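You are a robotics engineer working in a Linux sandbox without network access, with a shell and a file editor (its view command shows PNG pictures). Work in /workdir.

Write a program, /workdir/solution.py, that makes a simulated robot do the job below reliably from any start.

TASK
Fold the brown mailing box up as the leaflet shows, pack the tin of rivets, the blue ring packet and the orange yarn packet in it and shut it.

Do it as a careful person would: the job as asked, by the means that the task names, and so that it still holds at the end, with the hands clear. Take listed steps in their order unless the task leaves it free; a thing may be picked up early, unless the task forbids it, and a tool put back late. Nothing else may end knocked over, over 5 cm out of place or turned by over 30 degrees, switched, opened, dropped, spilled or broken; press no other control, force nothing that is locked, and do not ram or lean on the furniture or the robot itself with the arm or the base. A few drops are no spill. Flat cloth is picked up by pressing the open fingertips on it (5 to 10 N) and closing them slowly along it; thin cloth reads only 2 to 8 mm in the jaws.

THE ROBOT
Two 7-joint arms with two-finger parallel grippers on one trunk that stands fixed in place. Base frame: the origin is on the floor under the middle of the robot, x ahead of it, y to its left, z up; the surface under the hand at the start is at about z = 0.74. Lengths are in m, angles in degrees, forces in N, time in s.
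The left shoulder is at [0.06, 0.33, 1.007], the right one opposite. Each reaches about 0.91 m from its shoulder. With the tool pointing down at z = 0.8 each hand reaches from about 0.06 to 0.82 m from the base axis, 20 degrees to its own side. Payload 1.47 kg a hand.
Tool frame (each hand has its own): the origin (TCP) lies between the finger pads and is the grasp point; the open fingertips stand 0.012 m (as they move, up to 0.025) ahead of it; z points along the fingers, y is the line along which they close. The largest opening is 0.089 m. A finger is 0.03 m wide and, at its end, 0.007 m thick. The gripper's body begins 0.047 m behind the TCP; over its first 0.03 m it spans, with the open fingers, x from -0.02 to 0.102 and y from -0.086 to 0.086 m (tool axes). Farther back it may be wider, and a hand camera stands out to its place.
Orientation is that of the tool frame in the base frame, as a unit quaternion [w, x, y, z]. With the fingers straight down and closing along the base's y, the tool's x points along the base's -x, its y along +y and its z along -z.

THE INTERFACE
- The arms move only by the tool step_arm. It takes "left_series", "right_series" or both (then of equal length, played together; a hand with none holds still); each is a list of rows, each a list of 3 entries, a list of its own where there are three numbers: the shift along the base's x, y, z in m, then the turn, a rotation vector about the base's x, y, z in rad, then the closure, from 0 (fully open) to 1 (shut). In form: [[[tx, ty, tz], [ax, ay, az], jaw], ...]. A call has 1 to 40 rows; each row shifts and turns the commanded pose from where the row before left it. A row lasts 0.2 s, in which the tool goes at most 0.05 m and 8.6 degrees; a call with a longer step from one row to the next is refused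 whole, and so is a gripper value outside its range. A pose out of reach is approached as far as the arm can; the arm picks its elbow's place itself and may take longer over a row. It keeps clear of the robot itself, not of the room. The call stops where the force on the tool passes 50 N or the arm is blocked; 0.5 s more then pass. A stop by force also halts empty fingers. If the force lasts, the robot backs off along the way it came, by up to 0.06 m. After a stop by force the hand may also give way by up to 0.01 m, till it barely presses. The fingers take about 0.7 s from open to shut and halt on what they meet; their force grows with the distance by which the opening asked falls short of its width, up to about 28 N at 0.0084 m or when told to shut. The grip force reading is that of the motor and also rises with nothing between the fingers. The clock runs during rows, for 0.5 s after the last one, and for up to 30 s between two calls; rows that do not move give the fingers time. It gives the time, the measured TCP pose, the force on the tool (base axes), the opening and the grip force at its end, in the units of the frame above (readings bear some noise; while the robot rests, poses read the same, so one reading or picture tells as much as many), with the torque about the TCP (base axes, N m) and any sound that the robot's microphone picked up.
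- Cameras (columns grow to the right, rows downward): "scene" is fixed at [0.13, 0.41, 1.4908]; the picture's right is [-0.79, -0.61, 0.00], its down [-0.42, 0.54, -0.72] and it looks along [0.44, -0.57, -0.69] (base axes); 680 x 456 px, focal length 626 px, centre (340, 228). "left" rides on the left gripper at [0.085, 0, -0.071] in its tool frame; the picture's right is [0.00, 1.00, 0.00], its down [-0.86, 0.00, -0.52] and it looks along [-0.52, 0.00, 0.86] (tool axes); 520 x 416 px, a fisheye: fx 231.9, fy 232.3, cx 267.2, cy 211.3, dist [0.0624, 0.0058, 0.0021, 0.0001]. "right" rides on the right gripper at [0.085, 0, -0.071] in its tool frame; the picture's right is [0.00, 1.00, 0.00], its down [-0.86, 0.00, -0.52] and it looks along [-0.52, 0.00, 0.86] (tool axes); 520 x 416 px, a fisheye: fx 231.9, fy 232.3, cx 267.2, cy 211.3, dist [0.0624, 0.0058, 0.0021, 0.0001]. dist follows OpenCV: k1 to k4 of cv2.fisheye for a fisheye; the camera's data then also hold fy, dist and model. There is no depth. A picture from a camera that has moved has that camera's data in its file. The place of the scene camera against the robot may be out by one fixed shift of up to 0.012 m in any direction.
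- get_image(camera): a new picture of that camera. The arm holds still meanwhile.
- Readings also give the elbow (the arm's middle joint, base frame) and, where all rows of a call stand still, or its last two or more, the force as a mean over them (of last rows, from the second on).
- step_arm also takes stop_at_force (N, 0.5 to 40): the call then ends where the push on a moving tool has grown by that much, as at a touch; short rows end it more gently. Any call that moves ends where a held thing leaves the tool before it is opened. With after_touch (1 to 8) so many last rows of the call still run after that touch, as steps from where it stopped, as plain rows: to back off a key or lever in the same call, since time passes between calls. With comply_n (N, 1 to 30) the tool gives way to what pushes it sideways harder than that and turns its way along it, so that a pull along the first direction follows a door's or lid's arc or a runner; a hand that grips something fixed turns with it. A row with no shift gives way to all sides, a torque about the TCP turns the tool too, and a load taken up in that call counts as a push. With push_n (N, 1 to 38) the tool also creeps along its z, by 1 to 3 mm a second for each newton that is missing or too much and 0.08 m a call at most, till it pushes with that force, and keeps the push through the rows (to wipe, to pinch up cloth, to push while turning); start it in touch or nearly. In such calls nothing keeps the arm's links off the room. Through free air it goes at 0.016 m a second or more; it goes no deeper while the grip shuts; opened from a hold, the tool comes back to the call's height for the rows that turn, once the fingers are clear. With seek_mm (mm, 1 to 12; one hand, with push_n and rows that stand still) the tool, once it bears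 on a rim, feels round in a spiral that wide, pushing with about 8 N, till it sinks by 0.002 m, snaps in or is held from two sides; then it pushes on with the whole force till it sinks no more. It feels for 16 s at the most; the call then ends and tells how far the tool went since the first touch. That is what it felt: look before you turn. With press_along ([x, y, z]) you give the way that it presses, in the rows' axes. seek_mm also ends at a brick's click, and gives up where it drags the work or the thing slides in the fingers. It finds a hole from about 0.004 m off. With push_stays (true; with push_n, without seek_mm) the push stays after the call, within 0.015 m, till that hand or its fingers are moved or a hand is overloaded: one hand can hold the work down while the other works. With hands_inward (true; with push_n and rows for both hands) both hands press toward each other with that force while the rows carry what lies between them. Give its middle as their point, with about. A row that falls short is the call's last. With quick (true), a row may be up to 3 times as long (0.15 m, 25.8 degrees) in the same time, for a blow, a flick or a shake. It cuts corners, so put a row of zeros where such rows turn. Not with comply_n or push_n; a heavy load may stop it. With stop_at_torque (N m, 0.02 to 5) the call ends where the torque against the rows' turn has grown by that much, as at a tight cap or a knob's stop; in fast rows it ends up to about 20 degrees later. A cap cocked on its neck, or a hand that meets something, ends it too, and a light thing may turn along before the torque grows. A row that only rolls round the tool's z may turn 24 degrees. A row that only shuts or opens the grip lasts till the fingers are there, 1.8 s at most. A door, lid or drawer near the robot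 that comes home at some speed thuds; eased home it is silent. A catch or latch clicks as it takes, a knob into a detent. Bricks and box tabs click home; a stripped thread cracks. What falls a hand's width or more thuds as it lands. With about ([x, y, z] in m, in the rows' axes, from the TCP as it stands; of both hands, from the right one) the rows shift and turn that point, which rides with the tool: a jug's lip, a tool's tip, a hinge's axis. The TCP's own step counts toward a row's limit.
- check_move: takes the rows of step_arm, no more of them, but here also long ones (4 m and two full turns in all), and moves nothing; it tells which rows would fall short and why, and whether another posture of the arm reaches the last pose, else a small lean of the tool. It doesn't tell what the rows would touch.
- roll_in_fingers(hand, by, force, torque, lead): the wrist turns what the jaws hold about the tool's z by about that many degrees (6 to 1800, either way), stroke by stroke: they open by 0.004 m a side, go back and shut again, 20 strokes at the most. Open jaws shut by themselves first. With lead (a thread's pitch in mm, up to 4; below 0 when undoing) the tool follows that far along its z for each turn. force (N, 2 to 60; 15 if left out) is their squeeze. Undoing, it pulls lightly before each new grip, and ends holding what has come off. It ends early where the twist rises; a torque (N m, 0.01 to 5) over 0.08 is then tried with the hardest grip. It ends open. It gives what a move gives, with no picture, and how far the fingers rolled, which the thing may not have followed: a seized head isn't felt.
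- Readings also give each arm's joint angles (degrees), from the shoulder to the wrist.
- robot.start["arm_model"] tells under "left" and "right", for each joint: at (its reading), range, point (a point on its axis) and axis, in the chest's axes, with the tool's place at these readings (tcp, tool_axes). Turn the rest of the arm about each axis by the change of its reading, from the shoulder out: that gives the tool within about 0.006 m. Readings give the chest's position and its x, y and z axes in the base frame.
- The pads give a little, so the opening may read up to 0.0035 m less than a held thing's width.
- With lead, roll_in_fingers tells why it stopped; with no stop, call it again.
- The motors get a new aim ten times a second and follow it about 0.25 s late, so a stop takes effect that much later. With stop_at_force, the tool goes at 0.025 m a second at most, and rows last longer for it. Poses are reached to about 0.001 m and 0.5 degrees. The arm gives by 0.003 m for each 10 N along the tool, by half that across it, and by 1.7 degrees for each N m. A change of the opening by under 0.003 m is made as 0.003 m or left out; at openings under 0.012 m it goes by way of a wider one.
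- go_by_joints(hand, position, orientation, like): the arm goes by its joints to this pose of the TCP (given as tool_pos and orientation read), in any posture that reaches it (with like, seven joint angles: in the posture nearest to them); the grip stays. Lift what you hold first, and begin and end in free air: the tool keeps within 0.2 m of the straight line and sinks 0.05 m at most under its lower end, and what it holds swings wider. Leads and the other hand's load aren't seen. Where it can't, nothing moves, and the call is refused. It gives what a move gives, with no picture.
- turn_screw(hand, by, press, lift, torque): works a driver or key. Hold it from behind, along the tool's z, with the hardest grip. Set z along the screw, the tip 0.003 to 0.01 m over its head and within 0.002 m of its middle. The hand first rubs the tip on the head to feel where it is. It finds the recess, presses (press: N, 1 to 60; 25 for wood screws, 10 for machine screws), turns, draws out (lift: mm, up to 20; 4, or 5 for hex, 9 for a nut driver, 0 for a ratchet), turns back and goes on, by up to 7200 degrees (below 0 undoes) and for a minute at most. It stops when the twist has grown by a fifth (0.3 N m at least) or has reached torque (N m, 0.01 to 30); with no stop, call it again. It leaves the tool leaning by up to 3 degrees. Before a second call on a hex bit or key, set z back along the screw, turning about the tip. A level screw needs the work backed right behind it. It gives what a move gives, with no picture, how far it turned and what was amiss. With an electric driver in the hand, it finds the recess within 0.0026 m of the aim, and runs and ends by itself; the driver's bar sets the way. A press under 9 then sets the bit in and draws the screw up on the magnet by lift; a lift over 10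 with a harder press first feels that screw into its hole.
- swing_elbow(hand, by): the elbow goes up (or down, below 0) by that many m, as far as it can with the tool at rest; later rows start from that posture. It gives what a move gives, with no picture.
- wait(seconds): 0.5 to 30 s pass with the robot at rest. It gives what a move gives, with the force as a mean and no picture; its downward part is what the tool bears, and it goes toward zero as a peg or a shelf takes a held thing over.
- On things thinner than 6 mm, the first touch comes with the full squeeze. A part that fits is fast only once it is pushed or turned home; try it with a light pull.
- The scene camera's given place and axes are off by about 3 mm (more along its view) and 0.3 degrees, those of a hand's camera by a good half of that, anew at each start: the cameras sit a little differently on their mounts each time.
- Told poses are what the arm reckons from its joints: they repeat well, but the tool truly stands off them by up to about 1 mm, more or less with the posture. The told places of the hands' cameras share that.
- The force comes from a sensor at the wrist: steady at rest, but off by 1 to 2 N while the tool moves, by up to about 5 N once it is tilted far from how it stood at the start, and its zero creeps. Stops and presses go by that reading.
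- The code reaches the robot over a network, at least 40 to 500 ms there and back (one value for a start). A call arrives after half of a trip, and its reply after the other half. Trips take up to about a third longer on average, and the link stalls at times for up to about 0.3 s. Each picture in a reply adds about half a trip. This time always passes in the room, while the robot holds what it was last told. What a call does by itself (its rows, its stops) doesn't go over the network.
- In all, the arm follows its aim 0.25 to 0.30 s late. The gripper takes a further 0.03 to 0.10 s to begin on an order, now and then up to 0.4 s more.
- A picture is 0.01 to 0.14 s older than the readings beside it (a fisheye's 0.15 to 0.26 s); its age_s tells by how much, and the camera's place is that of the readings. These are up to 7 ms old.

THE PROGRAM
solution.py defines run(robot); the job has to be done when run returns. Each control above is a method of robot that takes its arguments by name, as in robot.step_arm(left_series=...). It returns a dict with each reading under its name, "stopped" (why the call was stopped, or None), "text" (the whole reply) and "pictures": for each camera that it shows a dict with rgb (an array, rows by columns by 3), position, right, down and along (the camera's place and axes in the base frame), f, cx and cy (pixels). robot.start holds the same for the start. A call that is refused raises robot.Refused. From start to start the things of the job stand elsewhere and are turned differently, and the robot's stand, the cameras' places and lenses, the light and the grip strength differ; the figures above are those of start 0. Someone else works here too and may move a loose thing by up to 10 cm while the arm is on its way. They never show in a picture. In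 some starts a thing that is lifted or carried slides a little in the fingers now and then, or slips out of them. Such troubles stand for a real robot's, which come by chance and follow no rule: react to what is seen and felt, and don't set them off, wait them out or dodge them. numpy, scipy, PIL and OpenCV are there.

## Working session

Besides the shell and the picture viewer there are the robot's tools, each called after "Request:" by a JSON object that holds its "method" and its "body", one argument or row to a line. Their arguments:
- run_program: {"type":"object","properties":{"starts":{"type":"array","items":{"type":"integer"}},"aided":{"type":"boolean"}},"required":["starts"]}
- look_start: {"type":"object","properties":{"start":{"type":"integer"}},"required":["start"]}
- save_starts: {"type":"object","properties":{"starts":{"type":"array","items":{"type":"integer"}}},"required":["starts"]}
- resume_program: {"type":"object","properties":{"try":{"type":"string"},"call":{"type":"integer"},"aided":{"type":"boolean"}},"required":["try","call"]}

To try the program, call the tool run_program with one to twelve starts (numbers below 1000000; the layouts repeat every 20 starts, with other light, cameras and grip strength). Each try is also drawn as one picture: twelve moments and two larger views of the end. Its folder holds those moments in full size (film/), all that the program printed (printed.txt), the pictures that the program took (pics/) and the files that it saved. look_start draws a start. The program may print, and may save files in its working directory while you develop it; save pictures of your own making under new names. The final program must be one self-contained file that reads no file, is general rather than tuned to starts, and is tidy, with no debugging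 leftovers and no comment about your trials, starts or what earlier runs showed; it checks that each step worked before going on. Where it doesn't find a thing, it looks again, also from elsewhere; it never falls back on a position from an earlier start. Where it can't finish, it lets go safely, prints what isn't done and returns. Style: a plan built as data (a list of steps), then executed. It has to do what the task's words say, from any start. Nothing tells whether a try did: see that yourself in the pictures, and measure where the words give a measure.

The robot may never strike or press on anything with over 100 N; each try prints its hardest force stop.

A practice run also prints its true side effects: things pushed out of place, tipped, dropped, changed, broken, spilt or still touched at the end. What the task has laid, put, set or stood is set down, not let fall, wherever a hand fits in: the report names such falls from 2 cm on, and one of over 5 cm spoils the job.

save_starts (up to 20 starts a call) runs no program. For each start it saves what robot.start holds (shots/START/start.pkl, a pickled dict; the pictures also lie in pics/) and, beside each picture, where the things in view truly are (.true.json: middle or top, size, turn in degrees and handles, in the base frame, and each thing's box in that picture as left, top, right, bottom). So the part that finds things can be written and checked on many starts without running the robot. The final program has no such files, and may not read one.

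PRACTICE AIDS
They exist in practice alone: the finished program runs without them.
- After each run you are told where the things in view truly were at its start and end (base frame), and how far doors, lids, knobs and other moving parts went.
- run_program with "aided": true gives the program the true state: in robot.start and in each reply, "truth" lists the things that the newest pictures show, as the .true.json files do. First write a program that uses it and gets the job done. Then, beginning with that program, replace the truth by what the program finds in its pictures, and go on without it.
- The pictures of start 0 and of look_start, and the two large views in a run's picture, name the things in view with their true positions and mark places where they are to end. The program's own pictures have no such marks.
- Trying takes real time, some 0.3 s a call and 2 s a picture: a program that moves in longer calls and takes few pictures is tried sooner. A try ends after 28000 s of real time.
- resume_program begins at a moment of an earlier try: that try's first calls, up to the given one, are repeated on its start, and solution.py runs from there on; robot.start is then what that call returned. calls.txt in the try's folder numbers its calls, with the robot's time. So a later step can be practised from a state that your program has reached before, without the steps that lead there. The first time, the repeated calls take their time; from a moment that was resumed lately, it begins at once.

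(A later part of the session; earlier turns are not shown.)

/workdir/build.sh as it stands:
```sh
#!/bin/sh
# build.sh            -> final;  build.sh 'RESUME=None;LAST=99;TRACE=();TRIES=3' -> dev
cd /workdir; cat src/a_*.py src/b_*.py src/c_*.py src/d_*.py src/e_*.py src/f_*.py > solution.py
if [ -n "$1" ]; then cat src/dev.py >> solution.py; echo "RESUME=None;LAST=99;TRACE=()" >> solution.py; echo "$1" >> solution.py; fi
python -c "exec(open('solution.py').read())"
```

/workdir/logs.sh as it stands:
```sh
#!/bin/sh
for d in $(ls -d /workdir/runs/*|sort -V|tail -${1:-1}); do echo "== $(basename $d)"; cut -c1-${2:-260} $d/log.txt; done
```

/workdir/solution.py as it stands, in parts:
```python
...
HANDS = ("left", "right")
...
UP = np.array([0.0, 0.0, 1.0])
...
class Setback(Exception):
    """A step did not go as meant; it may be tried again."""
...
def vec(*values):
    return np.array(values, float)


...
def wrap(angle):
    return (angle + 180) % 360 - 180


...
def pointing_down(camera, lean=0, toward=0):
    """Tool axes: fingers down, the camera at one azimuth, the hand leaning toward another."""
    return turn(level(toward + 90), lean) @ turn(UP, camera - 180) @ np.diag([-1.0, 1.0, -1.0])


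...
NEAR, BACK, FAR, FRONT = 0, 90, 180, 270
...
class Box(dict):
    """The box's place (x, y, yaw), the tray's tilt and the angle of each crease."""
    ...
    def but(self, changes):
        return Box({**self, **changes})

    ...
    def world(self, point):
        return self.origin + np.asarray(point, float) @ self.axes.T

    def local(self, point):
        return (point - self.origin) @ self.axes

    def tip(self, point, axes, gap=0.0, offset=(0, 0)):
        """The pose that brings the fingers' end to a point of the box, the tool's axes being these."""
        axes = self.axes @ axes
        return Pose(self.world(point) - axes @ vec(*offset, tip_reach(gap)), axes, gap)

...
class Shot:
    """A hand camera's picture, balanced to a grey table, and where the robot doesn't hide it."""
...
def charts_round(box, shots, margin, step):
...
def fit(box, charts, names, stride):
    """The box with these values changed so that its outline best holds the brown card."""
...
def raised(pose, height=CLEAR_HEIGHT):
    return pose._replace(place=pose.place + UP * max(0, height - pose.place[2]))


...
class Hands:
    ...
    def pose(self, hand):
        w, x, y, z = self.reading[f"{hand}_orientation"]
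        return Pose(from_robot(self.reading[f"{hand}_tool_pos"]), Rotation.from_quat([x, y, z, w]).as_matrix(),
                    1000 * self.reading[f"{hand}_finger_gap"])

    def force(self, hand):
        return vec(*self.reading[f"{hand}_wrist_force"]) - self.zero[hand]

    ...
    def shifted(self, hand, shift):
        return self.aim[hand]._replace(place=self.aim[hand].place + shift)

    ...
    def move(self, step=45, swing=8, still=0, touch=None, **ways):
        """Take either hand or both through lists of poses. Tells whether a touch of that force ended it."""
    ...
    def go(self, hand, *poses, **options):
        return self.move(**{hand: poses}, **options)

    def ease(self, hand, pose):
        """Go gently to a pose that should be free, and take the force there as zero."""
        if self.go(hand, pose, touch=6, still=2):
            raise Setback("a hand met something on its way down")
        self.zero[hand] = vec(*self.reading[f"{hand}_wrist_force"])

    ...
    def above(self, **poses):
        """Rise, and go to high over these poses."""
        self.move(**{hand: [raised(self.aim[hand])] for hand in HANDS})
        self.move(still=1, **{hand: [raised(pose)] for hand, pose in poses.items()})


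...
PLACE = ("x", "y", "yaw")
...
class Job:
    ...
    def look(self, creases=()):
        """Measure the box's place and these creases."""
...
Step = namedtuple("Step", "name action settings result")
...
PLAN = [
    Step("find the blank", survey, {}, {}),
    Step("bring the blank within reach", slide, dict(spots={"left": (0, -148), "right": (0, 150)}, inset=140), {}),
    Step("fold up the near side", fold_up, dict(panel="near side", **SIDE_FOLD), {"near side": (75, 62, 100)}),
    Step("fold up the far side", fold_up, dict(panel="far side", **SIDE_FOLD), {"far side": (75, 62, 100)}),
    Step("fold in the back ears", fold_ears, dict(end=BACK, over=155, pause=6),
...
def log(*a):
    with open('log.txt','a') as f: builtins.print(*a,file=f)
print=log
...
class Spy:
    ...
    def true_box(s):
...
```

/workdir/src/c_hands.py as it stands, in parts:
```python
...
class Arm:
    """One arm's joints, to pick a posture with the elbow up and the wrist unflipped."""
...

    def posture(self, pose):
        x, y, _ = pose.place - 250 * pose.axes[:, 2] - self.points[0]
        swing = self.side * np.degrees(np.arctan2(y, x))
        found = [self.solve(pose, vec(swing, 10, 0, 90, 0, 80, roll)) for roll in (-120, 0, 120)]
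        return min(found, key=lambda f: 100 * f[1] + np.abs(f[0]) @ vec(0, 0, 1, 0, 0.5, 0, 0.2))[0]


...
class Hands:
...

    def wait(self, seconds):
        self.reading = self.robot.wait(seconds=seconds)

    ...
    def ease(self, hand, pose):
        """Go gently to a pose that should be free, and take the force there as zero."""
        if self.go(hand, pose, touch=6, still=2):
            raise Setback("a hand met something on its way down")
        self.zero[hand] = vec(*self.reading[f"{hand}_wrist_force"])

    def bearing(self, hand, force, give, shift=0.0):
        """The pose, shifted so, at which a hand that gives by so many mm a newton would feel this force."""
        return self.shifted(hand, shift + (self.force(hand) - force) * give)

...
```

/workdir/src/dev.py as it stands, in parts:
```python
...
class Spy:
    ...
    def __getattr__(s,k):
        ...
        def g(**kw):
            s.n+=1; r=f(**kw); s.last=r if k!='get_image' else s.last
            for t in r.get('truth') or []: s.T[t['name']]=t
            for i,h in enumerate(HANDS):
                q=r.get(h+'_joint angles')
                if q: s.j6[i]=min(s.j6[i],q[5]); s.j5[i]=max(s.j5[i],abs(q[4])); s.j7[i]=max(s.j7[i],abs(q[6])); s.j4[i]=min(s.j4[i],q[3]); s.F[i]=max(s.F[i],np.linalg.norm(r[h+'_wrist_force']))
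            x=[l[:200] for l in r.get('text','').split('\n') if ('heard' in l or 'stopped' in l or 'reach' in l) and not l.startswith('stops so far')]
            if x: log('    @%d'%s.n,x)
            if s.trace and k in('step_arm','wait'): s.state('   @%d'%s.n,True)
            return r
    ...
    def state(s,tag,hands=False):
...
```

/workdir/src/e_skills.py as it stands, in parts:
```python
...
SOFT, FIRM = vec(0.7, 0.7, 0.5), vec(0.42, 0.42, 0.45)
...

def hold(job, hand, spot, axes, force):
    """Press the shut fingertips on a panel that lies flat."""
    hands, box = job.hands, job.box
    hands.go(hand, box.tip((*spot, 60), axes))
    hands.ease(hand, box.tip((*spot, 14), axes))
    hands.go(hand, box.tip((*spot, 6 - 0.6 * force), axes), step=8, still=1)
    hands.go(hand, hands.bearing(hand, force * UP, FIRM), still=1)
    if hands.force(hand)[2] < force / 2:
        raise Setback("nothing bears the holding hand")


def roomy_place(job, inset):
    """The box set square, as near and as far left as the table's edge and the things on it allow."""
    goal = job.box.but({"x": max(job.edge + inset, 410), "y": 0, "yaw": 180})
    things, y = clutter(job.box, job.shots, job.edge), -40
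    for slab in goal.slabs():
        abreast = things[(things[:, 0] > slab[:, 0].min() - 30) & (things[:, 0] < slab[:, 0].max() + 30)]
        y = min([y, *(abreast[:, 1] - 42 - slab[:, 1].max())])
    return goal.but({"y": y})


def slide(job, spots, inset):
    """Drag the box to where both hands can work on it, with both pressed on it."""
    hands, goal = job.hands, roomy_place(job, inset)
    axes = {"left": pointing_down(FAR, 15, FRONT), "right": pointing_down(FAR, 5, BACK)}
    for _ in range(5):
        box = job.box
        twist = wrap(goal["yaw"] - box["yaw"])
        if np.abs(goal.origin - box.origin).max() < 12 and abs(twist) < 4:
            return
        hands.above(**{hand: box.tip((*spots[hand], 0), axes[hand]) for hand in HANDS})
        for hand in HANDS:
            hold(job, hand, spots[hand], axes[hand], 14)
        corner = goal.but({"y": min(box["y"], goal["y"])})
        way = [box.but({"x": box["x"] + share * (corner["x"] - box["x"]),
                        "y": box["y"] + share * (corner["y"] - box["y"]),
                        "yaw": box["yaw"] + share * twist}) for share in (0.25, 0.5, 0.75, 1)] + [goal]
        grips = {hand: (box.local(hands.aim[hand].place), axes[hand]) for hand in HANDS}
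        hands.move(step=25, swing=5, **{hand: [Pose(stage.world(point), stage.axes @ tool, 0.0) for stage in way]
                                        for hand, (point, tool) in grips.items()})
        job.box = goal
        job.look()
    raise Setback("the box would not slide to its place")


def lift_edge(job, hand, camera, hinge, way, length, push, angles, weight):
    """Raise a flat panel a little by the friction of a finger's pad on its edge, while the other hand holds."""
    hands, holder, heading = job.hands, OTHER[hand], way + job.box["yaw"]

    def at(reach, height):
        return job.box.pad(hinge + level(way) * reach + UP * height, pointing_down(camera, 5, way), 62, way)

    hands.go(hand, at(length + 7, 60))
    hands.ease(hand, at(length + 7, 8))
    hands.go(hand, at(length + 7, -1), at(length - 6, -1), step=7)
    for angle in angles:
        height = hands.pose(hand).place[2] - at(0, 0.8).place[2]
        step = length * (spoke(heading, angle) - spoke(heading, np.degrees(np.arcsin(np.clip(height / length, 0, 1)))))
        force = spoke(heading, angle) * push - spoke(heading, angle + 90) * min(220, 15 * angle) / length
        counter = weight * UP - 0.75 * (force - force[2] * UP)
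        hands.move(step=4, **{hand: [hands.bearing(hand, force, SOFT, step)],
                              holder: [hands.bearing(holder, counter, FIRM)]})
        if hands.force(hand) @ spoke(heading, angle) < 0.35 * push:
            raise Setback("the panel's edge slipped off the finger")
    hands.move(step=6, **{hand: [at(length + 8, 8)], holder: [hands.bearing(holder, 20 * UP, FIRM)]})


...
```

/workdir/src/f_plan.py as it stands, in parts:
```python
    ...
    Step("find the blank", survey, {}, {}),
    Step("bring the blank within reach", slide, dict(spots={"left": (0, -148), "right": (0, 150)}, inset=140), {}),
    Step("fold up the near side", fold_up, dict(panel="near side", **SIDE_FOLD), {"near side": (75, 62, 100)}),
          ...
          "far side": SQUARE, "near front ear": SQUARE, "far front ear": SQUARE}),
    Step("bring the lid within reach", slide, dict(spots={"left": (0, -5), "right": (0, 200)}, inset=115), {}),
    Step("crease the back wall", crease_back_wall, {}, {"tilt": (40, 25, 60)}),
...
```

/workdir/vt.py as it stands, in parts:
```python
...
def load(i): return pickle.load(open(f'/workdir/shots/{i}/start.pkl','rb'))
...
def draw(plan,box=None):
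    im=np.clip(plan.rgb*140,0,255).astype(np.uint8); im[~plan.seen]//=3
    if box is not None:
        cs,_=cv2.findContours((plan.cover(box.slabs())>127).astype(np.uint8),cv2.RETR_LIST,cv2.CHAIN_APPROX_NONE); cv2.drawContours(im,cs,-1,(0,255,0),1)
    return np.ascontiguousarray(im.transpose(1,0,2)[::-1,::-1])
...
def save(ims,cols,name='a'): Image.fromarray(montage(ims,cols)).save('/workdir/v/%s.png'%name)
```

View /workdir/runs/040_start6/film.png

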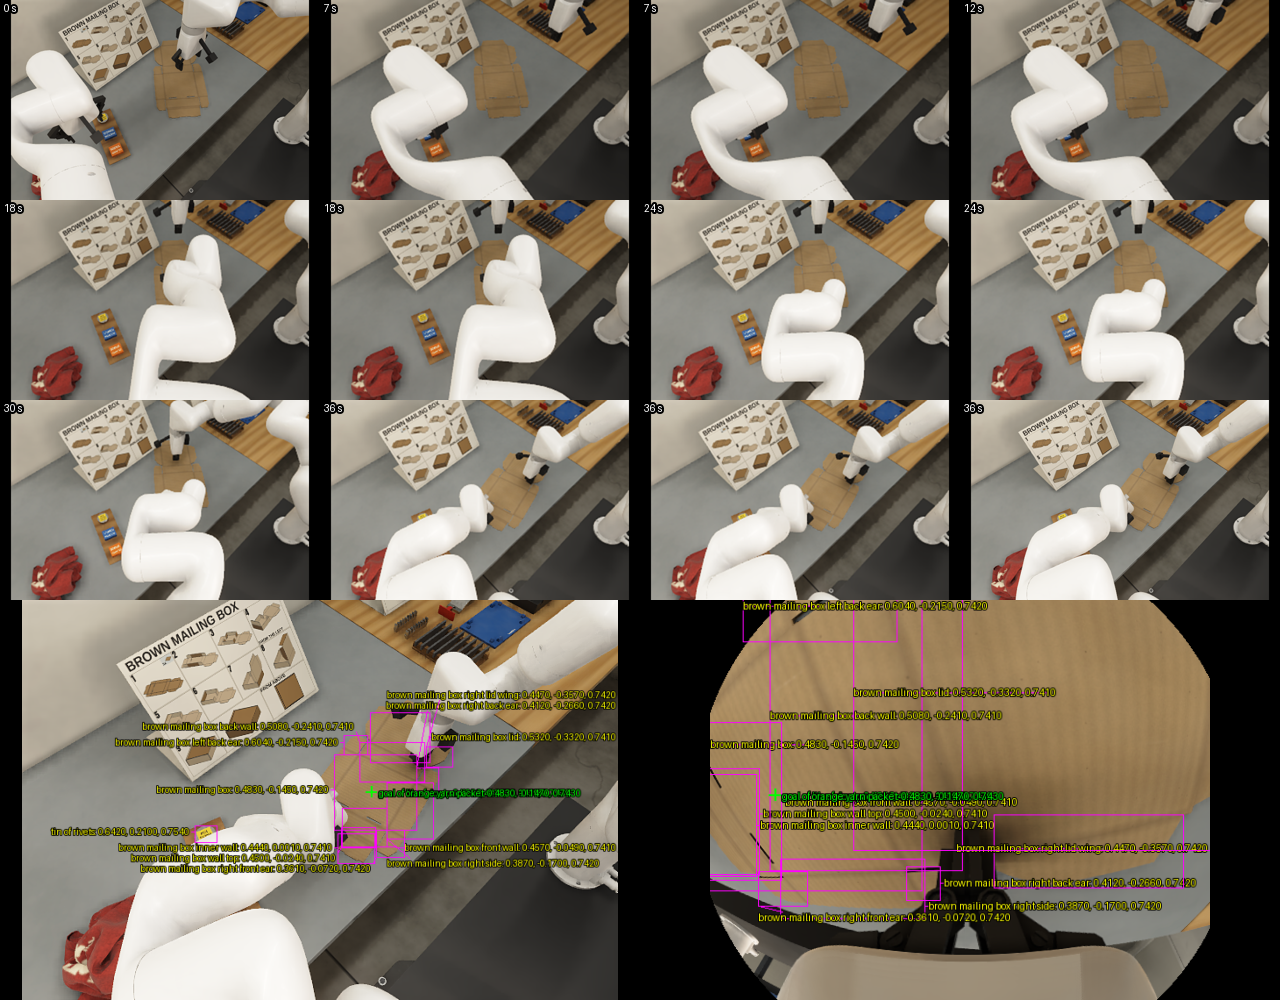

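```bash
cd /workdir; cat > /tmp/x.py <<'E'
def test(job):
    hands=job.hands
    axes = {"left": pointing_down(FAR, 15, FRONT), "right": pointing_down(FAR, 5, BACK)}
    spots={'left':(0,0),'right':(0,193)}
    for F,step,d,lean in ((5,10,(50,0),0),(14,10,(-50,0),0),(25,10,(50,0),0),(14,3,(-50,0),0),(14,30,(50,0),0),(14,10,(0,-50),0),(14,10,(0,50),0),(14,10,(-50,0),20),(14,10,(50,0),20),(8,10,(-50,0),-1)):
        job.box=box=SPY.true_box()
        if lean>0: axes={h:pointing_down(FAR,lean,FRONT if h=='left' else BACK) for h in HANDS}
        if lean<0: axes={h:pointing_down(FAR) for h in HANDS}
        hands.move(**{h:[raised(box.tip((*spots[h],0),axes[h]),40)] for h in HANDS})
        for h in HANDS:
            hands.ease(h, box.tip((*spots[h], 14), axes[h]))
            hands.go(h, box.tip((*spots[h], 3 - 0.6 * F), axes[h]), step=8, still=1)
        b0=SPY.true_box(); p0=[hands.pose(h).place for h in HANDS]
        hands.move(step=step,**{h:[hands.shifted(h,box.axes@vec(*d,0))] for h in HANDS})
        b1=SPY.true_box()
        log(F,step,d,lean,'box',b0.local(b1.origin)[:2],'%.1f'%wrap(b1['yaw']-b0['yaw']),[ (hands.pose(h).place-p)@box.axes for h,p in zip(HANDS,p0)],[hands.force(h)@box.axes for h in HANDS])
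        hands.move(**{h:[hands.shifted(h,30*UP)] for h in HANDS})
def pre(job):
    job.hands.above(left=job.box.tip((0,0,0),pointing_down(FAR, 15, FRONT)),right=job.box.tip((0,193,0),pointing_down(FAR,5,BACK))); test(job)
PLAN[1]=Step('test',pre,{},{})
E
./build.sh "RESUME=('040',1);LAST=1;TRIES=1"; cat /tmp/x.py >> solution.py
```

```text
(no output)
```

Request:
{"method": "resume_program", "body": {
  "try": "040_start6",
  "call": 8,
  "aided": true
}}

```text
start 6: the program ran to its end; ended at 90 s after 57 calls; force stops 0; side effects: spares box is still touched; spares box lid is still touched; picture: runs/041_start6/film.png
truly, at the start (base frame, m): brown mailing box middle [0.542, -0.166, 0.742], turned -129.0 degrees; tin of rivets middle [0.642, 0.21, 0.754], turned 73.0 degrees; brown mailing box inside top [0.543, -0.167, 0.743], turned -129.0 degrees; blue ring packet middle [0.565, 0.233, 0.754], turned 73.0 degrees; orange yarn packet middle [0.491, 0.256, 0.754], turned 73.0 degrees; brown mailing box front wall middle [0.465, -0.104, 0.742], turned to -0.0 degrees (shut 90.0, open 0.0); brown mailing box wall top middle [0.445, -0.087, 0.742], turned to 0.0 degrees (shut 90.0, open 0.0); brown mailing box inner wall middle [0.425, -0.071, 0.742], turned to 0.0 degrees (shut 90.0, open 0.0); brown mailing box right front ear middle [0.401, -0.179, 0.742], turned to -0.0 degrees (shut 90.0, open 0.0); brown mailing box left front ear middle [0.525, -0.025, 0.742], turned to -0.0 degrees (shut 90.0, open 0.0); brown mailing box right side middle [0.48, -0.243, 0.742], turned to -0.0 degrees (shut 90.0, open 0.0); brown mailing box left side middle [0.604, -0.088, 0.742], turned to -0.0 degrees (shut 90.0, open 0.0); brown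 mailing box back wall middle [0.62, -0.228, 0.741], turned to 0.0 degrees (shut 90.0, open 0.0); small picking board middle [0.565, 0.233, 0.743], turned 73.0 degrees; brown mailing box right back ear middle [0.557, -0.305, 0.741], turned to 0.0 degrees (shut 90.0, open 0.0); brown mailing box left back ear middle [0.681, -0.15, 0.741], turned to 0.0 degrees (shut 90.0, open 0.0)
truly, at the end (base frame, m): brown mailing box middle [0.55, -0.216, 0.741], turned -126.0 degrees; tin of rivets middle [0.642, 0.21, 0.754], turned 73.0 degrees; brown mailing box inside top [0.552, -0.217, 0.743], turned -126.0 degrees; blue ring packet middle [0.565, 0.233, 0.754], turned 73.0 degrees; orange yarn packet middle [0.491, 0.256, 0.754], turned 73.0 degrees; brown mailing box lid middle [0.707, -0.33, 0.741], turned to 0.0 degrees (shut 90.0, open 0.0); brown mailing box lid flap middle [0.779, -0.382, 0.742], turned to 0.3 degrees (shut 90.0, open 0.0); brown mailing box left lid wing middle [0.761, -0.259, 0.742], turned to 0.6 degrees (shut 90.0, open 0.0); brown mailing box right lid wing middle [0.656, -0.403, 0.742], turned to 1.0 degrees (shut 90.0, open 0.0); brown mailing box front wall middle [0.47, -0.157, 0.742], turned to 0.1 degrees (shut 90.0, open 0.0); brown mailing box left side middle [0.609, -0.136, 0.742], turned to 0.4 degrees (shut 90.0, open 0.0); brown mailing box back wall middle [0.631, -0.274, 0.741], turned to -0.0 degrees (shut 90.0, open 0.0); brown mailing box right side middle [0.492, -0.296, 0.742], turned to 0.5 degrees (shut 90.0, open 0.0); brown mailing box wall top middle [0.449, -0.142, 0.742], turned to 0.0 degrees (shut 90.0, open 0.0); brown mailing box left front ear middle [0.526, -0.076, 0.742], turned to 0.2 degrees (shut 90.0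, open 0.0); brown mailing box right front ear middle [0.41, -0.236, 0.742], turned to 0.2 degrees (shut 90.0, open 0.0)
truly, parts that move: brown mailing box front wall turns from 90 (shut) to 0 (open) degrees: -0 at the start, -0 to 0.1 on the way, 0.1 at the end; brown mailing box wall top turns from 90 (shut) to 0 (open) degrees: 0 at the start, 0 to 0 on the way, 0 at the end; brown mailing box inner wall turns from 90 (shut) to 0 (open) degrees: 0 at the start, 0 to 0 on the way, 0 at the end; brown mailing box right front ear turns from 90 (shut) to 0 (open) degrees: -0 at the start, -0 to 0.2 on the way, 0.2 at the end; brown mailing box left front ear turns from 90 (shut) to 0 (open) degrees: -0 at the start, -0 to 0.2 on the way, 0.2 at the end; brown mailing box right side turns from 90 (shut) to 0 (open) degrees: -0 at the start, -0 to 0.5 on the way, 0.5 at the end; brown mailing box left side turns from 90 (shut) to 0 (open) degrees: -0 at the start, -0 to 0.4 on the way, 0.4 at the end; brown mailing box back wall turns from 90 (shut) to 0 (open) degrees: 0 at the start, 0 to 0.1 on the way, -0 at the end
```

```bash
cd /workdir; ./logs.sh
```

```text
== 041_start6
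5 10 (50, 0) 0 box [39.3  2.2] 0.1 [array([49.3, -0.8, -0.1]), array([48.4,  0.1, -0.2])] [array([-2. , -0.1,  5.2]), array([-2.9, -0. ,  5.7])]
14 10 (-50, 0) 0 box [-37.3   3.4] 0.9 [array([-45.5,  -0.9,  -0.2]), array([-48. ,   3.6,   0. ])] [array([ 3.3, -1.5,  8.8]), array([ 5.4,  0.9, 11.3])]
25 10 (50, 0) 0 box [36.1  4. ] 0.1 [array([44.3,  1.7,  0.1]), array([41.4,  2.8,  0. ])] [array([-5.9, -1.3, 15.6]), array([-6.7, -0.2, 17.9])]
14 3 (-50, 0) 0 box [-37.1   5.3] 1.2 [array([-45.1,  -0.9,   0. ]), array([-47.6,   3.5,   0.2])] [array([ 3.7, -1.2,  8.9]), array([ 5.4,  0.8, 11.7])]
14 30 (50, 0) 0 box [36.2  3.3] -0.1 [array([47.3,  1.7, -0.1]), array([45.1,  1.8,  0.1])] [array([-3. , -1.3,  9.6]), array([-4.7,  2.1,  9.2])]
14 10 (0, -50) 0 box [  0.4 -33.6] 0.4 [array([  0.3, -48. ,  -0.1]), array([ -0.7, -44.8,   0. ])] [array([-0.3,  2.9,  7.6]), array([ 0. ,  4.4, 10.4])]
14 10 (0, 50) 0 box [-0.1 43.6] 0.8 [array([-0.4, 48.3, -0.2]), array([-4. , 49.2,  0.3])] [array([-0.3, -4.2, 10.4]), array([ 0.1, -5.3, 13.7])]
    @65 ['right hand out of reach, approached as far as the arm can: row 2 (row 2: the arm is stretched; short by 0.007 m and 0.0 degrees)']
Could not test: a pose was out of reach
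1 test @8 t90 [542 -222 -126] ag[] cl105 F18/26 j4 69/22 j5 22/8 j6 29/50 j7 119/60 | err[-9.6  2.9] 0.0 
GAVE UP
```

```bash
cd /workdir; python - <<'E'
s=open('src/e_skills.py').read()
a=s.index('def hold('); b=s.index('def roomy_place')
s=s[:a]+'''def touch_card(job, hand, spot, axes):
    """Lower the shut fingertips till they touch a panel that lies flat."""
    hands, box = job.hands, job.box
    hands.go(hand, box.tip((*spot, 60), axes), still=2)
    hands.tare(hand)
    touched = hands.go(hand, box.tip((*spot, -6), axes), touch=3)
    if not touched or hands.pose(hand).place[2] > box.tip((*spot, 18), axes).place[2]:
        raise Setback("the card is not where it was seen")


def hold(job, hand, spot, axes, force):
    """Hold the box down at a spot."""
    touch_card(job, hand, spot, axes)
    for _ in range(2):
        job.hands.go(hand, job.hands.bearing(hand, force * UP, FIRM * vec(1, 1, 1.2)), step=8, still=1)


'''+s[b:]
a=s.index('def slide('); b=s.index('def lift_edge')
s=s[:a]+'''def drag(job, goal):
    """Drag the box toward a place with a hand pressed on the floor and one on the lid."""
    hands, box = job.hands, job.box
    spots = {"left": vec(0, -15, 0), "right": vec(0, 193, 0)}
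    change = {name: wrap(goal[name] - box[name]) if name == "yaw" else goal[name] - box[name] for name in PLACE}
    share = min(1, 170 / max(np.linalg.norm(goal.world(spot) - box.world(spot)) for spot in spots.values()))
    stages = [box.but({name: box[name] + part * change[name] for name in PLACE}) for part in np.linspace(0, share, 5)]
    ways, axes = {}, {}
    for hand, spot in spots.items():
        # The fingertips slide ahead of the card by about a quarter of its way.
        slip = 0.25 * (stages[-1].world(spot) - box.world(spot)) @ stages[2].axes
        ways[hand] = [stage.world(spot + part * slip) for stage, part in zip(stages, np.linspace(-0.5, 0.5, 5))]
        axes[hand] = hands.arms[hand].reaching(ways[hand])
    hands.above(**{hand: Box().tip(ways[hand][0], axes[hand]) for hand in HANDS})
    for hand in HANDS:
        touch_card(job, hand, box.local(ways[hand][0])[:2], box.axes.T @ axes[hand])
    hands.move(**{hand: [hands.shifted(hand, -4 * UP)] for hand in HANDS})
    hands.move(step=15, **{hand: [hands.shifted(hand, point - ways[hand][0]) for point in ways[hand][1:]]
                           for hand in HANDS})
    job.box = stages[-1]


def slide(job, inset):
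    """Bring the box to where both hands can work on it; it goes left last, past what lies there."""
    goal = roomy_place(job, inset)
    for _ in range(7):
        across, along, _ = np.abs(goal.origin - job.box.origin)
        twist = abs(wrap(goal["yaw"] - job.box["yaw"]))
        if max(across, along) < 12 and twist < 4:
            return
        drag(job, goal if across < 40 and twist < 12 else goal.but({"y": min(job.box["y"], goal["y"])}))
        job.look()
    raise Setback("the box would not slide to its place")


'''+s[b:]
open('src/e_skills.py','w').write(s)
s=open('src/c_hands.py').read()
s=s.replace('''        self.zero[hand] = vec(*self.reading[f"{hand}_wrist_force"])
''','''        self.tare(hand)
''').replace('''    def wait(self, seconds):''','''    def tare(self, hand):
        self.zero[hand] = vec(*self.reading[f"{hand}_wrist_force"])

    def wait(self, seconds):''')
s=s.replace('''    def posture(self, pose):''','''    def reaching(self, points):
        """Tool axes for these points of the table: the camera away from the shoulder, leaning back if it is far."""
        x, y, _ = max((point - self.points[0] for point in points), key=np.linalg.norm)
        away = np.degrees(np.arctan2(y, x))
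        return pointing_down(away, np.clip((np.hypot(x, y) - 620) / 7, 0, 35), away + 180)

    def posture(self, pose):''')
open('src/c_hands.py','w').write(s)
s=open('src/f_plan.py').read()
s=s.replace('dict(spots={"left": (0, -148), "right": (0, 150)}, inset=140)','dict(inset=140)').replace('dict(spots={"left": (0, -5), "right": (0, 200)}, inset=115)','dict(inset=115)')
open('src/f_plan.py','w').write(s)
E
./build.sh "LAST=99;TRIES=1"; python - <<'E'
exec(open('/workdir/solution.py').read())
import pickle
S=pickle.load(open('/workdir/shots/0/start.pkl','rb'))
for h in HANDS: A=Arm(h,S); builtins.print(A.points, A.range.T)
E
```

```text
[[ 60.  329.7 266.8]
 [ 60.  329.7 266.8]
 [103.6 490.6 507.7]
 [150.2 467.3 514.9]
 [434.3 264.  479.9]
 [434.3 264.  479.9]
 [490.1 212.  383.1]] [[-175. -116. -175.   -3. -175.  -95. -175.]
 [ 175.  118.  175.  181.  175.  178.  175.]]
[[  60.  -330.3  266.8]
 [  60.  -330.3  266.8]
 [  81.  -471.2  522.9]
 [ 126.7 -447.1  532.4]
 [ 401.9 -235.4  479.8]
 [ 401.9 -235.4  479.8]
 [ 456.9 -182.9  382.9]] [[-175. -116. -175.   -3. -175.  -95. -175.]
 [ 175.  118.  175.  181.  175.  178.  175.]]
```

Request:
{"method": "run_program", "body": {
  "starts": [6],
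  "aided": true
}}

```text
start 6: the program ran to its end; ended at 155 s after 85 calls; force stops 1, the hardest at 50 N; side effects: spares box is still touched; picture: runs/042_start6/film.png
truly, at the start (base frame, m): brown mailing box middle [0.542, -0.166, 0.742], turned -129.0 degrees; tin of rivets middle [0.642, 0.21, 0.754], turned 73.0 degrees; brown mailing box inside top [0.543, -0.167, 0.743], turned -129.0 degrees; blue ring packet middle [0.565, 0.233, 0.754], turned 73.0 degrees; orange yarn packet middle [0.491, 0.256, 0.754], turned 73.0 degrees; brown mailing box front wall middle [0.465, -0.104, 0.742], turned to -0.0 degrees (shut 90.0, open 0.0); brown mailing box wall top middle [0.445, -0.087, 0.742], turned to 0.0 degrees (shut 90.0, open 0.0); brown mailing box inner wall middle [0.425, -0.071, 0.742], turned to 0.0 degrees (shut 90.0, open 0.0); brown mailing box right front ear middle [0.401, -0.179, 0.742], turned to -0.0 degrees (shut 90.0, open 0.0); brown mailing box left front ear middle [0.525, -0.025, 0.742], turned to -0.0 degrees (shut 90.0, open 0.0); brown mailing box right side middle [0.48, -0.243, 0.742], turned to -0.0 degrees (shut 90.0, open 0.0); brown mailing box left side middle [0.604, -0.088, 0.742], turned to -0.0 degrees (shut 90.0, open 0.0); brown mailing box back wall middle [0.62, -0.228, 0.741], turned to 0.0 degrees (shut 90.0, open 0.0); small picking board middle [0.565, 0.233, 0.743], turned 73.0 degrees; brown mailing box right back ear middle [0.557, -0.305, 0.741], turned to 0.0 degrees (shut 90.0, open 0.0); brown mailing box left back ear middle [0.681, -0.15, 0.741], turned to 0.0 degrees (shut 90.0, open 0.0)
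truly, at the end (base frame, m): brown mailing box middle [0.456, -0.046, 0.741], turned -178.0 degrees; tin of rivets middle [0.642, 0.21, 0.754], turned 73.0 degrees; brown mailing box inside top [0.456, -0.048, 0.743], turned -178.0 degrees; blue ring packet middle [0.565, 0.233, 0.754], turned 73.0 degrees; orange yarn packet middle [0.491, 0.256, 0.754], turned 73.0 degrees; brown mailing box front wall middle [0.453, 0.053, 0.742], turned to 0.0 degrees (shut 90.0, open 0.0); brown mailing box wall top middle [0.452, 0.079, 0.742], turned to 0.0 degrees (shut 90.0, open 0.0); brown mailing box left side middle [0.555, -0.043, 0.742], turned to 0.3 degrees (shut 90.0, open 0.0); brown mailing box right side middle [0.357, -0.049, 0.742], turned to 0.3 degrees (shut 90.0, open 0.0); brown mailing box left front ear middle [0.552, 0.059, 0.742], turned to 0.0 degrees (shut 90.0, open 0.0); brown mailing box inner wall middle [0.451, 0.105, 0.742], turned to 0.0 degrees (shut 90.0, open 0.0); brown mailing box right front ear middle [0.354, 0.052, 0.742], turned to 0.1 degrees (shut 90.0, open 0.0); brown mailing box back wall middle [0.46, -0.145, 0.741], turned to 0.0 degrees (shut 90.0, open 0.0); brown mailing box left back ear middle [0.559, -0.141, 0.742], turned to 0.4 degrees (shut 90.0, open 0.0); brown mailing box right back ear middle [0.361, -0.148, 0.742], turned to 0.4 degrees (shut 90.0, open 0.0); brown mailing box lid middle [0.463, -0.239, 0.741], turned to -0.0 degrees (shut 90.0, open 0.0)
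truly, parts that move: brown mailing box front wall turns from 90 (shut) to 0 (open) degrees: -0 at the start, -0 to 0.1 on the way, 0 at the end; brown mailing box wall top turns from 90 (shut) to 0 (open) degrees: 0 at the start, 0 to 0 on the way, 0 at the end; brown mailing box inner wall turns from 90 (shut) to 0 (open) degrees: 0 at the start, 0 to 0 on the way, 0 at the end; brown mailing box right front ear turns from 90 (shut) to 0 (open) degrees: -0 at the start, -0 to 0.1 on the way, 0.1 at the end; brown mailing box left front ear turns from 90 (shut) to 0 (open) degrees: -0 at the start, -0 to -0 on the way, 0 at the end; brown mailing box right side turns from 90 (shut) to 0 (open) degrees: -0 at the start, -0 to 0.3 on the way, 0.3 at the end; brown mailing box left side turns from 90 (shut) to 0 (open) degrees: -0 at the start, -0 to 0.3 on the way, 0.3 at the end; brown mailing box back wall turns from 90 (shut) to 0 (open) degrees: 0 at the start, 0 to 0 on the way, 0 at the end
```

```bash
cd /workdir; ./logs.sh
```

```text
== 042_start6
0 find the blank @0 t13 [545 -163 231] ag[0.94] cl267 F0/1 j4 120/112 j5 21/2 j6 63/63 j7 147/168 | err[ 4.4 -0.5] -0.2 
    @12 ["stopped in row 2 (left hand): the force on the tool changed by as much as was asked; the commanded pose now lies on the row's line, as far along as the tool got"]
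    @14 ["stopped in row 2 (right hand): the force on the tool changed by as much as was asked; the commanded pose now lies on the row's line, as far along as the tool got"]
    @24 ["stopped in row 2 (left hand): the force on the tool changed by as much as was asked; the commanded pose now lies on the row's line, as far along as the tool got"]
    @26 ["stopped in row 2 (right hand): the force on the tool changed by as much as was asked; the commanded pose now lies on the row's line, as far along as the tool got"]
    @36 ["stopped in row 2 (left hand): the force on the tool changed by as much as was asked; the commanded pose now lies on the row's line, as far along as the tool got"]
    @38 ["stopped in row 2 (right hand): the force on the tool changed by as much as was asked; the commanded pose now lies on the row's line, as far along as the tool got"]
    @48 ["stopped in row 2 (left hand): the force on the tool changed by as much as was asked; the commanded pose now lies on the row's line, as far along as the tool got"]
    @50 ["stopped in row 2 (right hand): the force on the tool changed by as much as was asked; the commanded pose now lies on the row's line, as far along as the tool got"]
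    @60 ["stopped in row 2 (left hand): the force on the tool changed by as much as was asked; the commanded pose now lies on the row's line, as far along as the tool got"]
    @62 ["stopped in row 2 (right hand): the force on the tool changed by as much as was asked; the commanded pose now lies on the row's line, as far along as the tool got"]
    @72 ["stopped in row 2 (left hand): the force on the tool changed by as much as was asked; the commanded pose now lies on the row's line, as far along as the tool got"]
    @74 ["stopped in row 2 (right hand): the force on the tool changed by as much as was asked; the commanded pose now lies on the row's line, as far along as the tool got"]
1 ank within reach @8 t145 [456 -41 182] ag[0.94, 0.94, 0.94, 0.94, 0.94, 0.93] cl50 F7/11 j4 70/74 j5 18/4 j6 30/23 j7 59/28 | err[2.5 3.6] 0.0 
    @84 ["stopped in row 2 (left hand): the force on the tool changed by as much as was asked; the commanded pose now lies on the row's line, as far along as the tool got"]
    @85 ['stopped in row 3 (left hand): the force on the tool passed its limit at 50 N (the readings are from after the stop); the commanded pose is now the measured one']
Could not fold up the near side: stopped in row 3 (left hand): the force on the tool passed its limit at 50 N (the readings are from after the stop); the commanded pose is now the measured one
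2 up the near side @80 t155 [456 -41 182] ag[] cl27 F3/0 j4 121/125 j5 28/8 j6 17/56 j7 112/125 | err[0.5 4.7] 0.2 
GAVE UP
```

```bash
cd /workdir; sed -i "s/and not l.startswith('stops so far')\]/and not l.startswith('stops so far') and 'as much as was asked' not in l]/" src/dev.py; sed -n 80,90p runs/042_start6/calls.txt | cut -c1-300; cat > lk.py <<'E'
exec(open('/workdir/vt.py').read())
def looks(run):
    out=[]
    for n,b,t,ps in pickle.load(open(glob.glob('/workdir/runs/%s_*'%run)[0]+'/looks.pkl','rb')):
        shots=[]
        for p,clear in ps:
            s=Shot(p,np.array([[0,0,1e5,1.]])); s.clear=clear; shots.append(s)
        out.append((n,Box(b),Box(t),shots))
    return out
E
python - <<'E'
exec(open('lk.py').read())
ims=[]
for n,b,t,shots in looks('042'):
    o=[]
    for s in shots:
        f=fit(b,charts_round(b,[s],15,1.0),('x','y','yaw'),1); o.append((f.local(t.origin)[:2],round(wrap(t['yaw']-f['yaw']),1)))
    print(n,np.round([t['x'],t['y'],t['yaw']],1),b.local(t.origin)[:2],o)
ims=[draw(c,t) for c in charts_round(b,shots,25,.7)]
save(ims,2)
E
cat > /tmp/x.py <<'E'
def test(job):
    hands=job.hands; hands.aim={h:hands.pose(h)._replace(gap=0.) for h in HANDS}; SPY.n=84
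    for k in range(9):
        hands.go('left',hands.shifted('left',-1.5*UP),still=1); SPY.state('k%d'%k,True)
PLAN[2]=Step('test',test,{},{})
E
./build.sh "RESUME=('042',2);LAST=2;TRIES=1"; cat /tmp/x.py >> solution.py
```

```text
80 144.9 s get_image
81 146.3 s step_arm
82 149.5 s step_arm
83 151.1 s step_arm
84 154.2 s step_arm
85 155.4 s step_arm
8 [ 542.  -166.  -128.9] [ 4.36 -0.53] [(array([6.22, 1.91]), np.float64(0.0)), (array([ 3.68, -1.68]), np.float64(-0.3))]
20 [ 482.  -178.  -143.8] [2.83 2.32] [(array([4.46, 5.71]), np.float64(-0.2)), (array([2.61, 0.71]), np.float64(0.2))]
32 [ 454.  -183.  -157.1] [2.62 1.24] [(array([3.72, 4.59]), np.float64(-0.4)), (array([ 2.39, -0.34]), np.float64(-0.2))]
44 [ 454. -187. -164.] [2.82 2.04] [(array([3.08, 6.01]), np.float64(-0.3)), (array([2.63, 0.33]), np.float64(0.0))]
56 [ 453. -190. -169.] [2.  2.3] [(array([2.21, 6.63]), np.float64(0.3)), (array([2.3 , 0.23]), np.float64(0.2))]
68 [ 455.   -53.  -175.9] [1.52 3.28] [(array([0.67, 7.9 ]), np.float64(-0.3)), (array([1.67, 1.29]), np.float64(-0.2))]
80 [ 454.   -45.  -178.1] [2.46 3.64] [(array([0.93, 8.42]), np.float64(0.1)), (array([3.14, 1.36]), np.float64(-0.0))]
```

View /workdir/v/a.png

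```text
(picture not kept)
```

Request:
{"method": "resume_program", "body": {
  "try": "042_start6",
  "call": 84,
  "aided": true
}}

```text
start 6: the program ran to its end; ended at 163 s after 9 calls; force stops 0; side effects: spares box is still touched; picture: runs/043_start6/film.png
truly, at the start (base frame, m): brown mailing box middle [0.542, -0.166, 0.742], turned -129.0 degrees; tin of rivets middle [0.642, 0.21, 0.754], turned 73.0 degrees; brown mailing box inside top [0.543, -0.167, 0.743], turned -129.0 degrees; blue ring packet middle [0.565, 0.233, 0.754], turned 73.0 degrees; orange yarn packet middle [0.491, 0.256, 0.754], turned 73.0 degrees; brown mailing box front wall middle [0.465, -0.104, 0.742], turned to -0.0 degrees (shut 90.0, open 0.0); brown mailing box wall top middle [0.445, -0.087, 0.742], turned to 0.0 degrees (shut 90.0, open 0.0); brown mailing box inner wall middle [0.425, -0.071, 0.742], turned to 0.0 degrees (shut 90.0, open 0.0); brown mailing box right front ear middle [0.401, -0.179, 0.742], turned to -0.0 degrees (shut 90.0, open 0.0); brown mailing box left front ear middle [0.525, -0.025, 0.742], turned to -0.0 degrees (shut 90.0, open 0.0); brown mailing box right side middle [0.48, -0.243, 0.742], turned to -0.0 degrees (shut 90.0, open 0.0); brown mailing box left side middle [0.604, -0.088, 0.742], turned to -0.0 degrees (shut 90.0, open 0.0); brown mailing box back wall middle [0.62, -0.228, 0.741], turned to 0.0 degrees (shut 90.0, open 0.0); small picking board middle [0.565, 0.233, 0.743], turned 73.0 degrees; brown mailing box right back ear middle [0.557, -0.305, 0.741], turned to 0.0 degrees (shut 90.0, open 0.0); brown mailing box left back ear middle [0.681, -0.15, 0.741], turned to 0.0 degrees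 (shut 90.0, open 0.0)
truly, at the end (base frame, m): brown mailing box middle [0.456, -0.046, 0.741], turned -178.0 degrees; tin of rivets middle [0.642, 0.21, 0.754], turned 73.0 degrees; brown mailing box inside top [0.456, -0.047, 0.743], turned -178.0 degrees; blue ring packet middle [0.565, 0.233, 0.754], turned 73.0 degrees; orange yarn packet middle [0.491, 0.256, 0.754], turned 73.0 degrees; brown mailing box front wall middle [0.452, 0.054, 0.741], turned to 0.0 degrees (shut 90.0, open 0.0); brown mailing box wall top middle [0.451, 0.08, 0.742], turned to 0.0 degrees (shut 90.0, open 0.0); brown mailing box left side middle [0.555, -0.042, 0.742], turned to 0.3 degrees (shut 90.0, open 0.0); brown mailing box right side middle [0.357, -0.049, 0.742], turned to 0.3 degrees (shut 90.0, open 0.0); brown mailing box left front ear middle [0.551, 0.06, 0.742], turned to 0.0 degrees (shut 90.0, open 0.0); brown mailing box inner wall middle [0.45, 0.105, 0.742], turned to 0.0 degrees (shut 90.0, open 0.0); brown mailing box right front ear middle [0.353, 0.053, 0.742], turned to 0.1 degrees (shut 90.0, open 0.0); brown mailing box back wall middle [0.459, -0.145, 0.741], turned to 0.0 degrees (shut 90.0, open 0.0); brown mailing box left back ear middle [0.558, -0.141, 0.742], turned to 0.4 degrees (shut 90.0, open 0.0); brown mailing box right back ear middle [0.36, -0.148, 0.742], turned to 0.4 degrees (shut 90.0, open 0.0); brown mailing box lid middle [0.462, -0.239, 0.742], turned to -0.0 degrees (shut 90.0, open 0.0)
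truly, parts that move: brown mailing box front wall turns from 90 (shut) to 0 (open) degrees: -0 at the start, -0 to 0.1 on the way, 0 at the end; brown mailing box wall top turns from 90 (shut) to 0 (open) degrees: 0 at the start, 0 to 0 on the way, 0 at the end; brown mailing box inner wall turns from 90 (shut) to 0 (open) degrees: 0 at the start, 0 to 0 on the way, 0 at the end; brown mailing box right front ear turns from 90 (shut) to 0 (open) degrees: -0 at the start, -0 to 0.1 on the way, 0.1 at the end; brown mailing box left front ear turns from 90 (shut) to 0 (open) degrees: -0 at the start, -0 to -0 on the way, 0 at the end; brown mailing box right side turns from 90 (shut) to 0 (open) degrees: -0 at the start, -0 to 0.3 on the way, 0.3 at the end; brown mailing box left side turns from 90 (shut) to 0 (open) degrees: -0 at the start, -0 to 0.3 on the way, 0.3 at the end; brown mailing box back wall turns from 90 (shut) to 0 (open) degrees: 0 at the start, 0 to 0 on the way, 0 at the end
```

```bash
cd /workdir; ./logs.sh
```

```text
== 043_start6
k0 l[  0. -18.   8.] g0 F[-0.4  0.5  2.3] err[1.5 3.7] 0.0 
k1 l[  0. -18.   8.] g0 F[ 1.3 -0.5  6.4] err[1.5 3.7] 0.0 
k2 l[  0. -18.   7.] g0 F[ 1.9 -1.2  8.7] err[1.5 3.7] 0.0 
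k3 l[  0. -18.   7.] g0 F[ 3.4 -2.2 12.6] err[1.5 3.7] 0.2 
k4 l[  0. -18.   7.] g0 F[ 4.1 -2.8 14.6] err[1.5 3.7] 0.2 
k5 l[ -0. -17.   7.] g0 F[ 4.5 -3.5 16.6] err[1.5 3.7] 0.2 
k6 l[ -1. -17.   7.] g0 F[ 5.5 -4.1 20.4] err[0.5 3.7] 0.0 
k7 l[ -1. -17.   7.] g0 F[ 5.7 -3.8 21.8] err[0.5 4.7] 0.0 
k8 l[ -1. -17.   7.] g0 F[ 7.  -5.  25.8] err[0.5 4.7] 0.0 
2 test @80 t163 [456 -41 182] ag[] cl78 F27/0 j4 128/135 j5 28/8 j6 17/56 j7 102/125 | err[0.5 4.7] 0.0 
END @93
```

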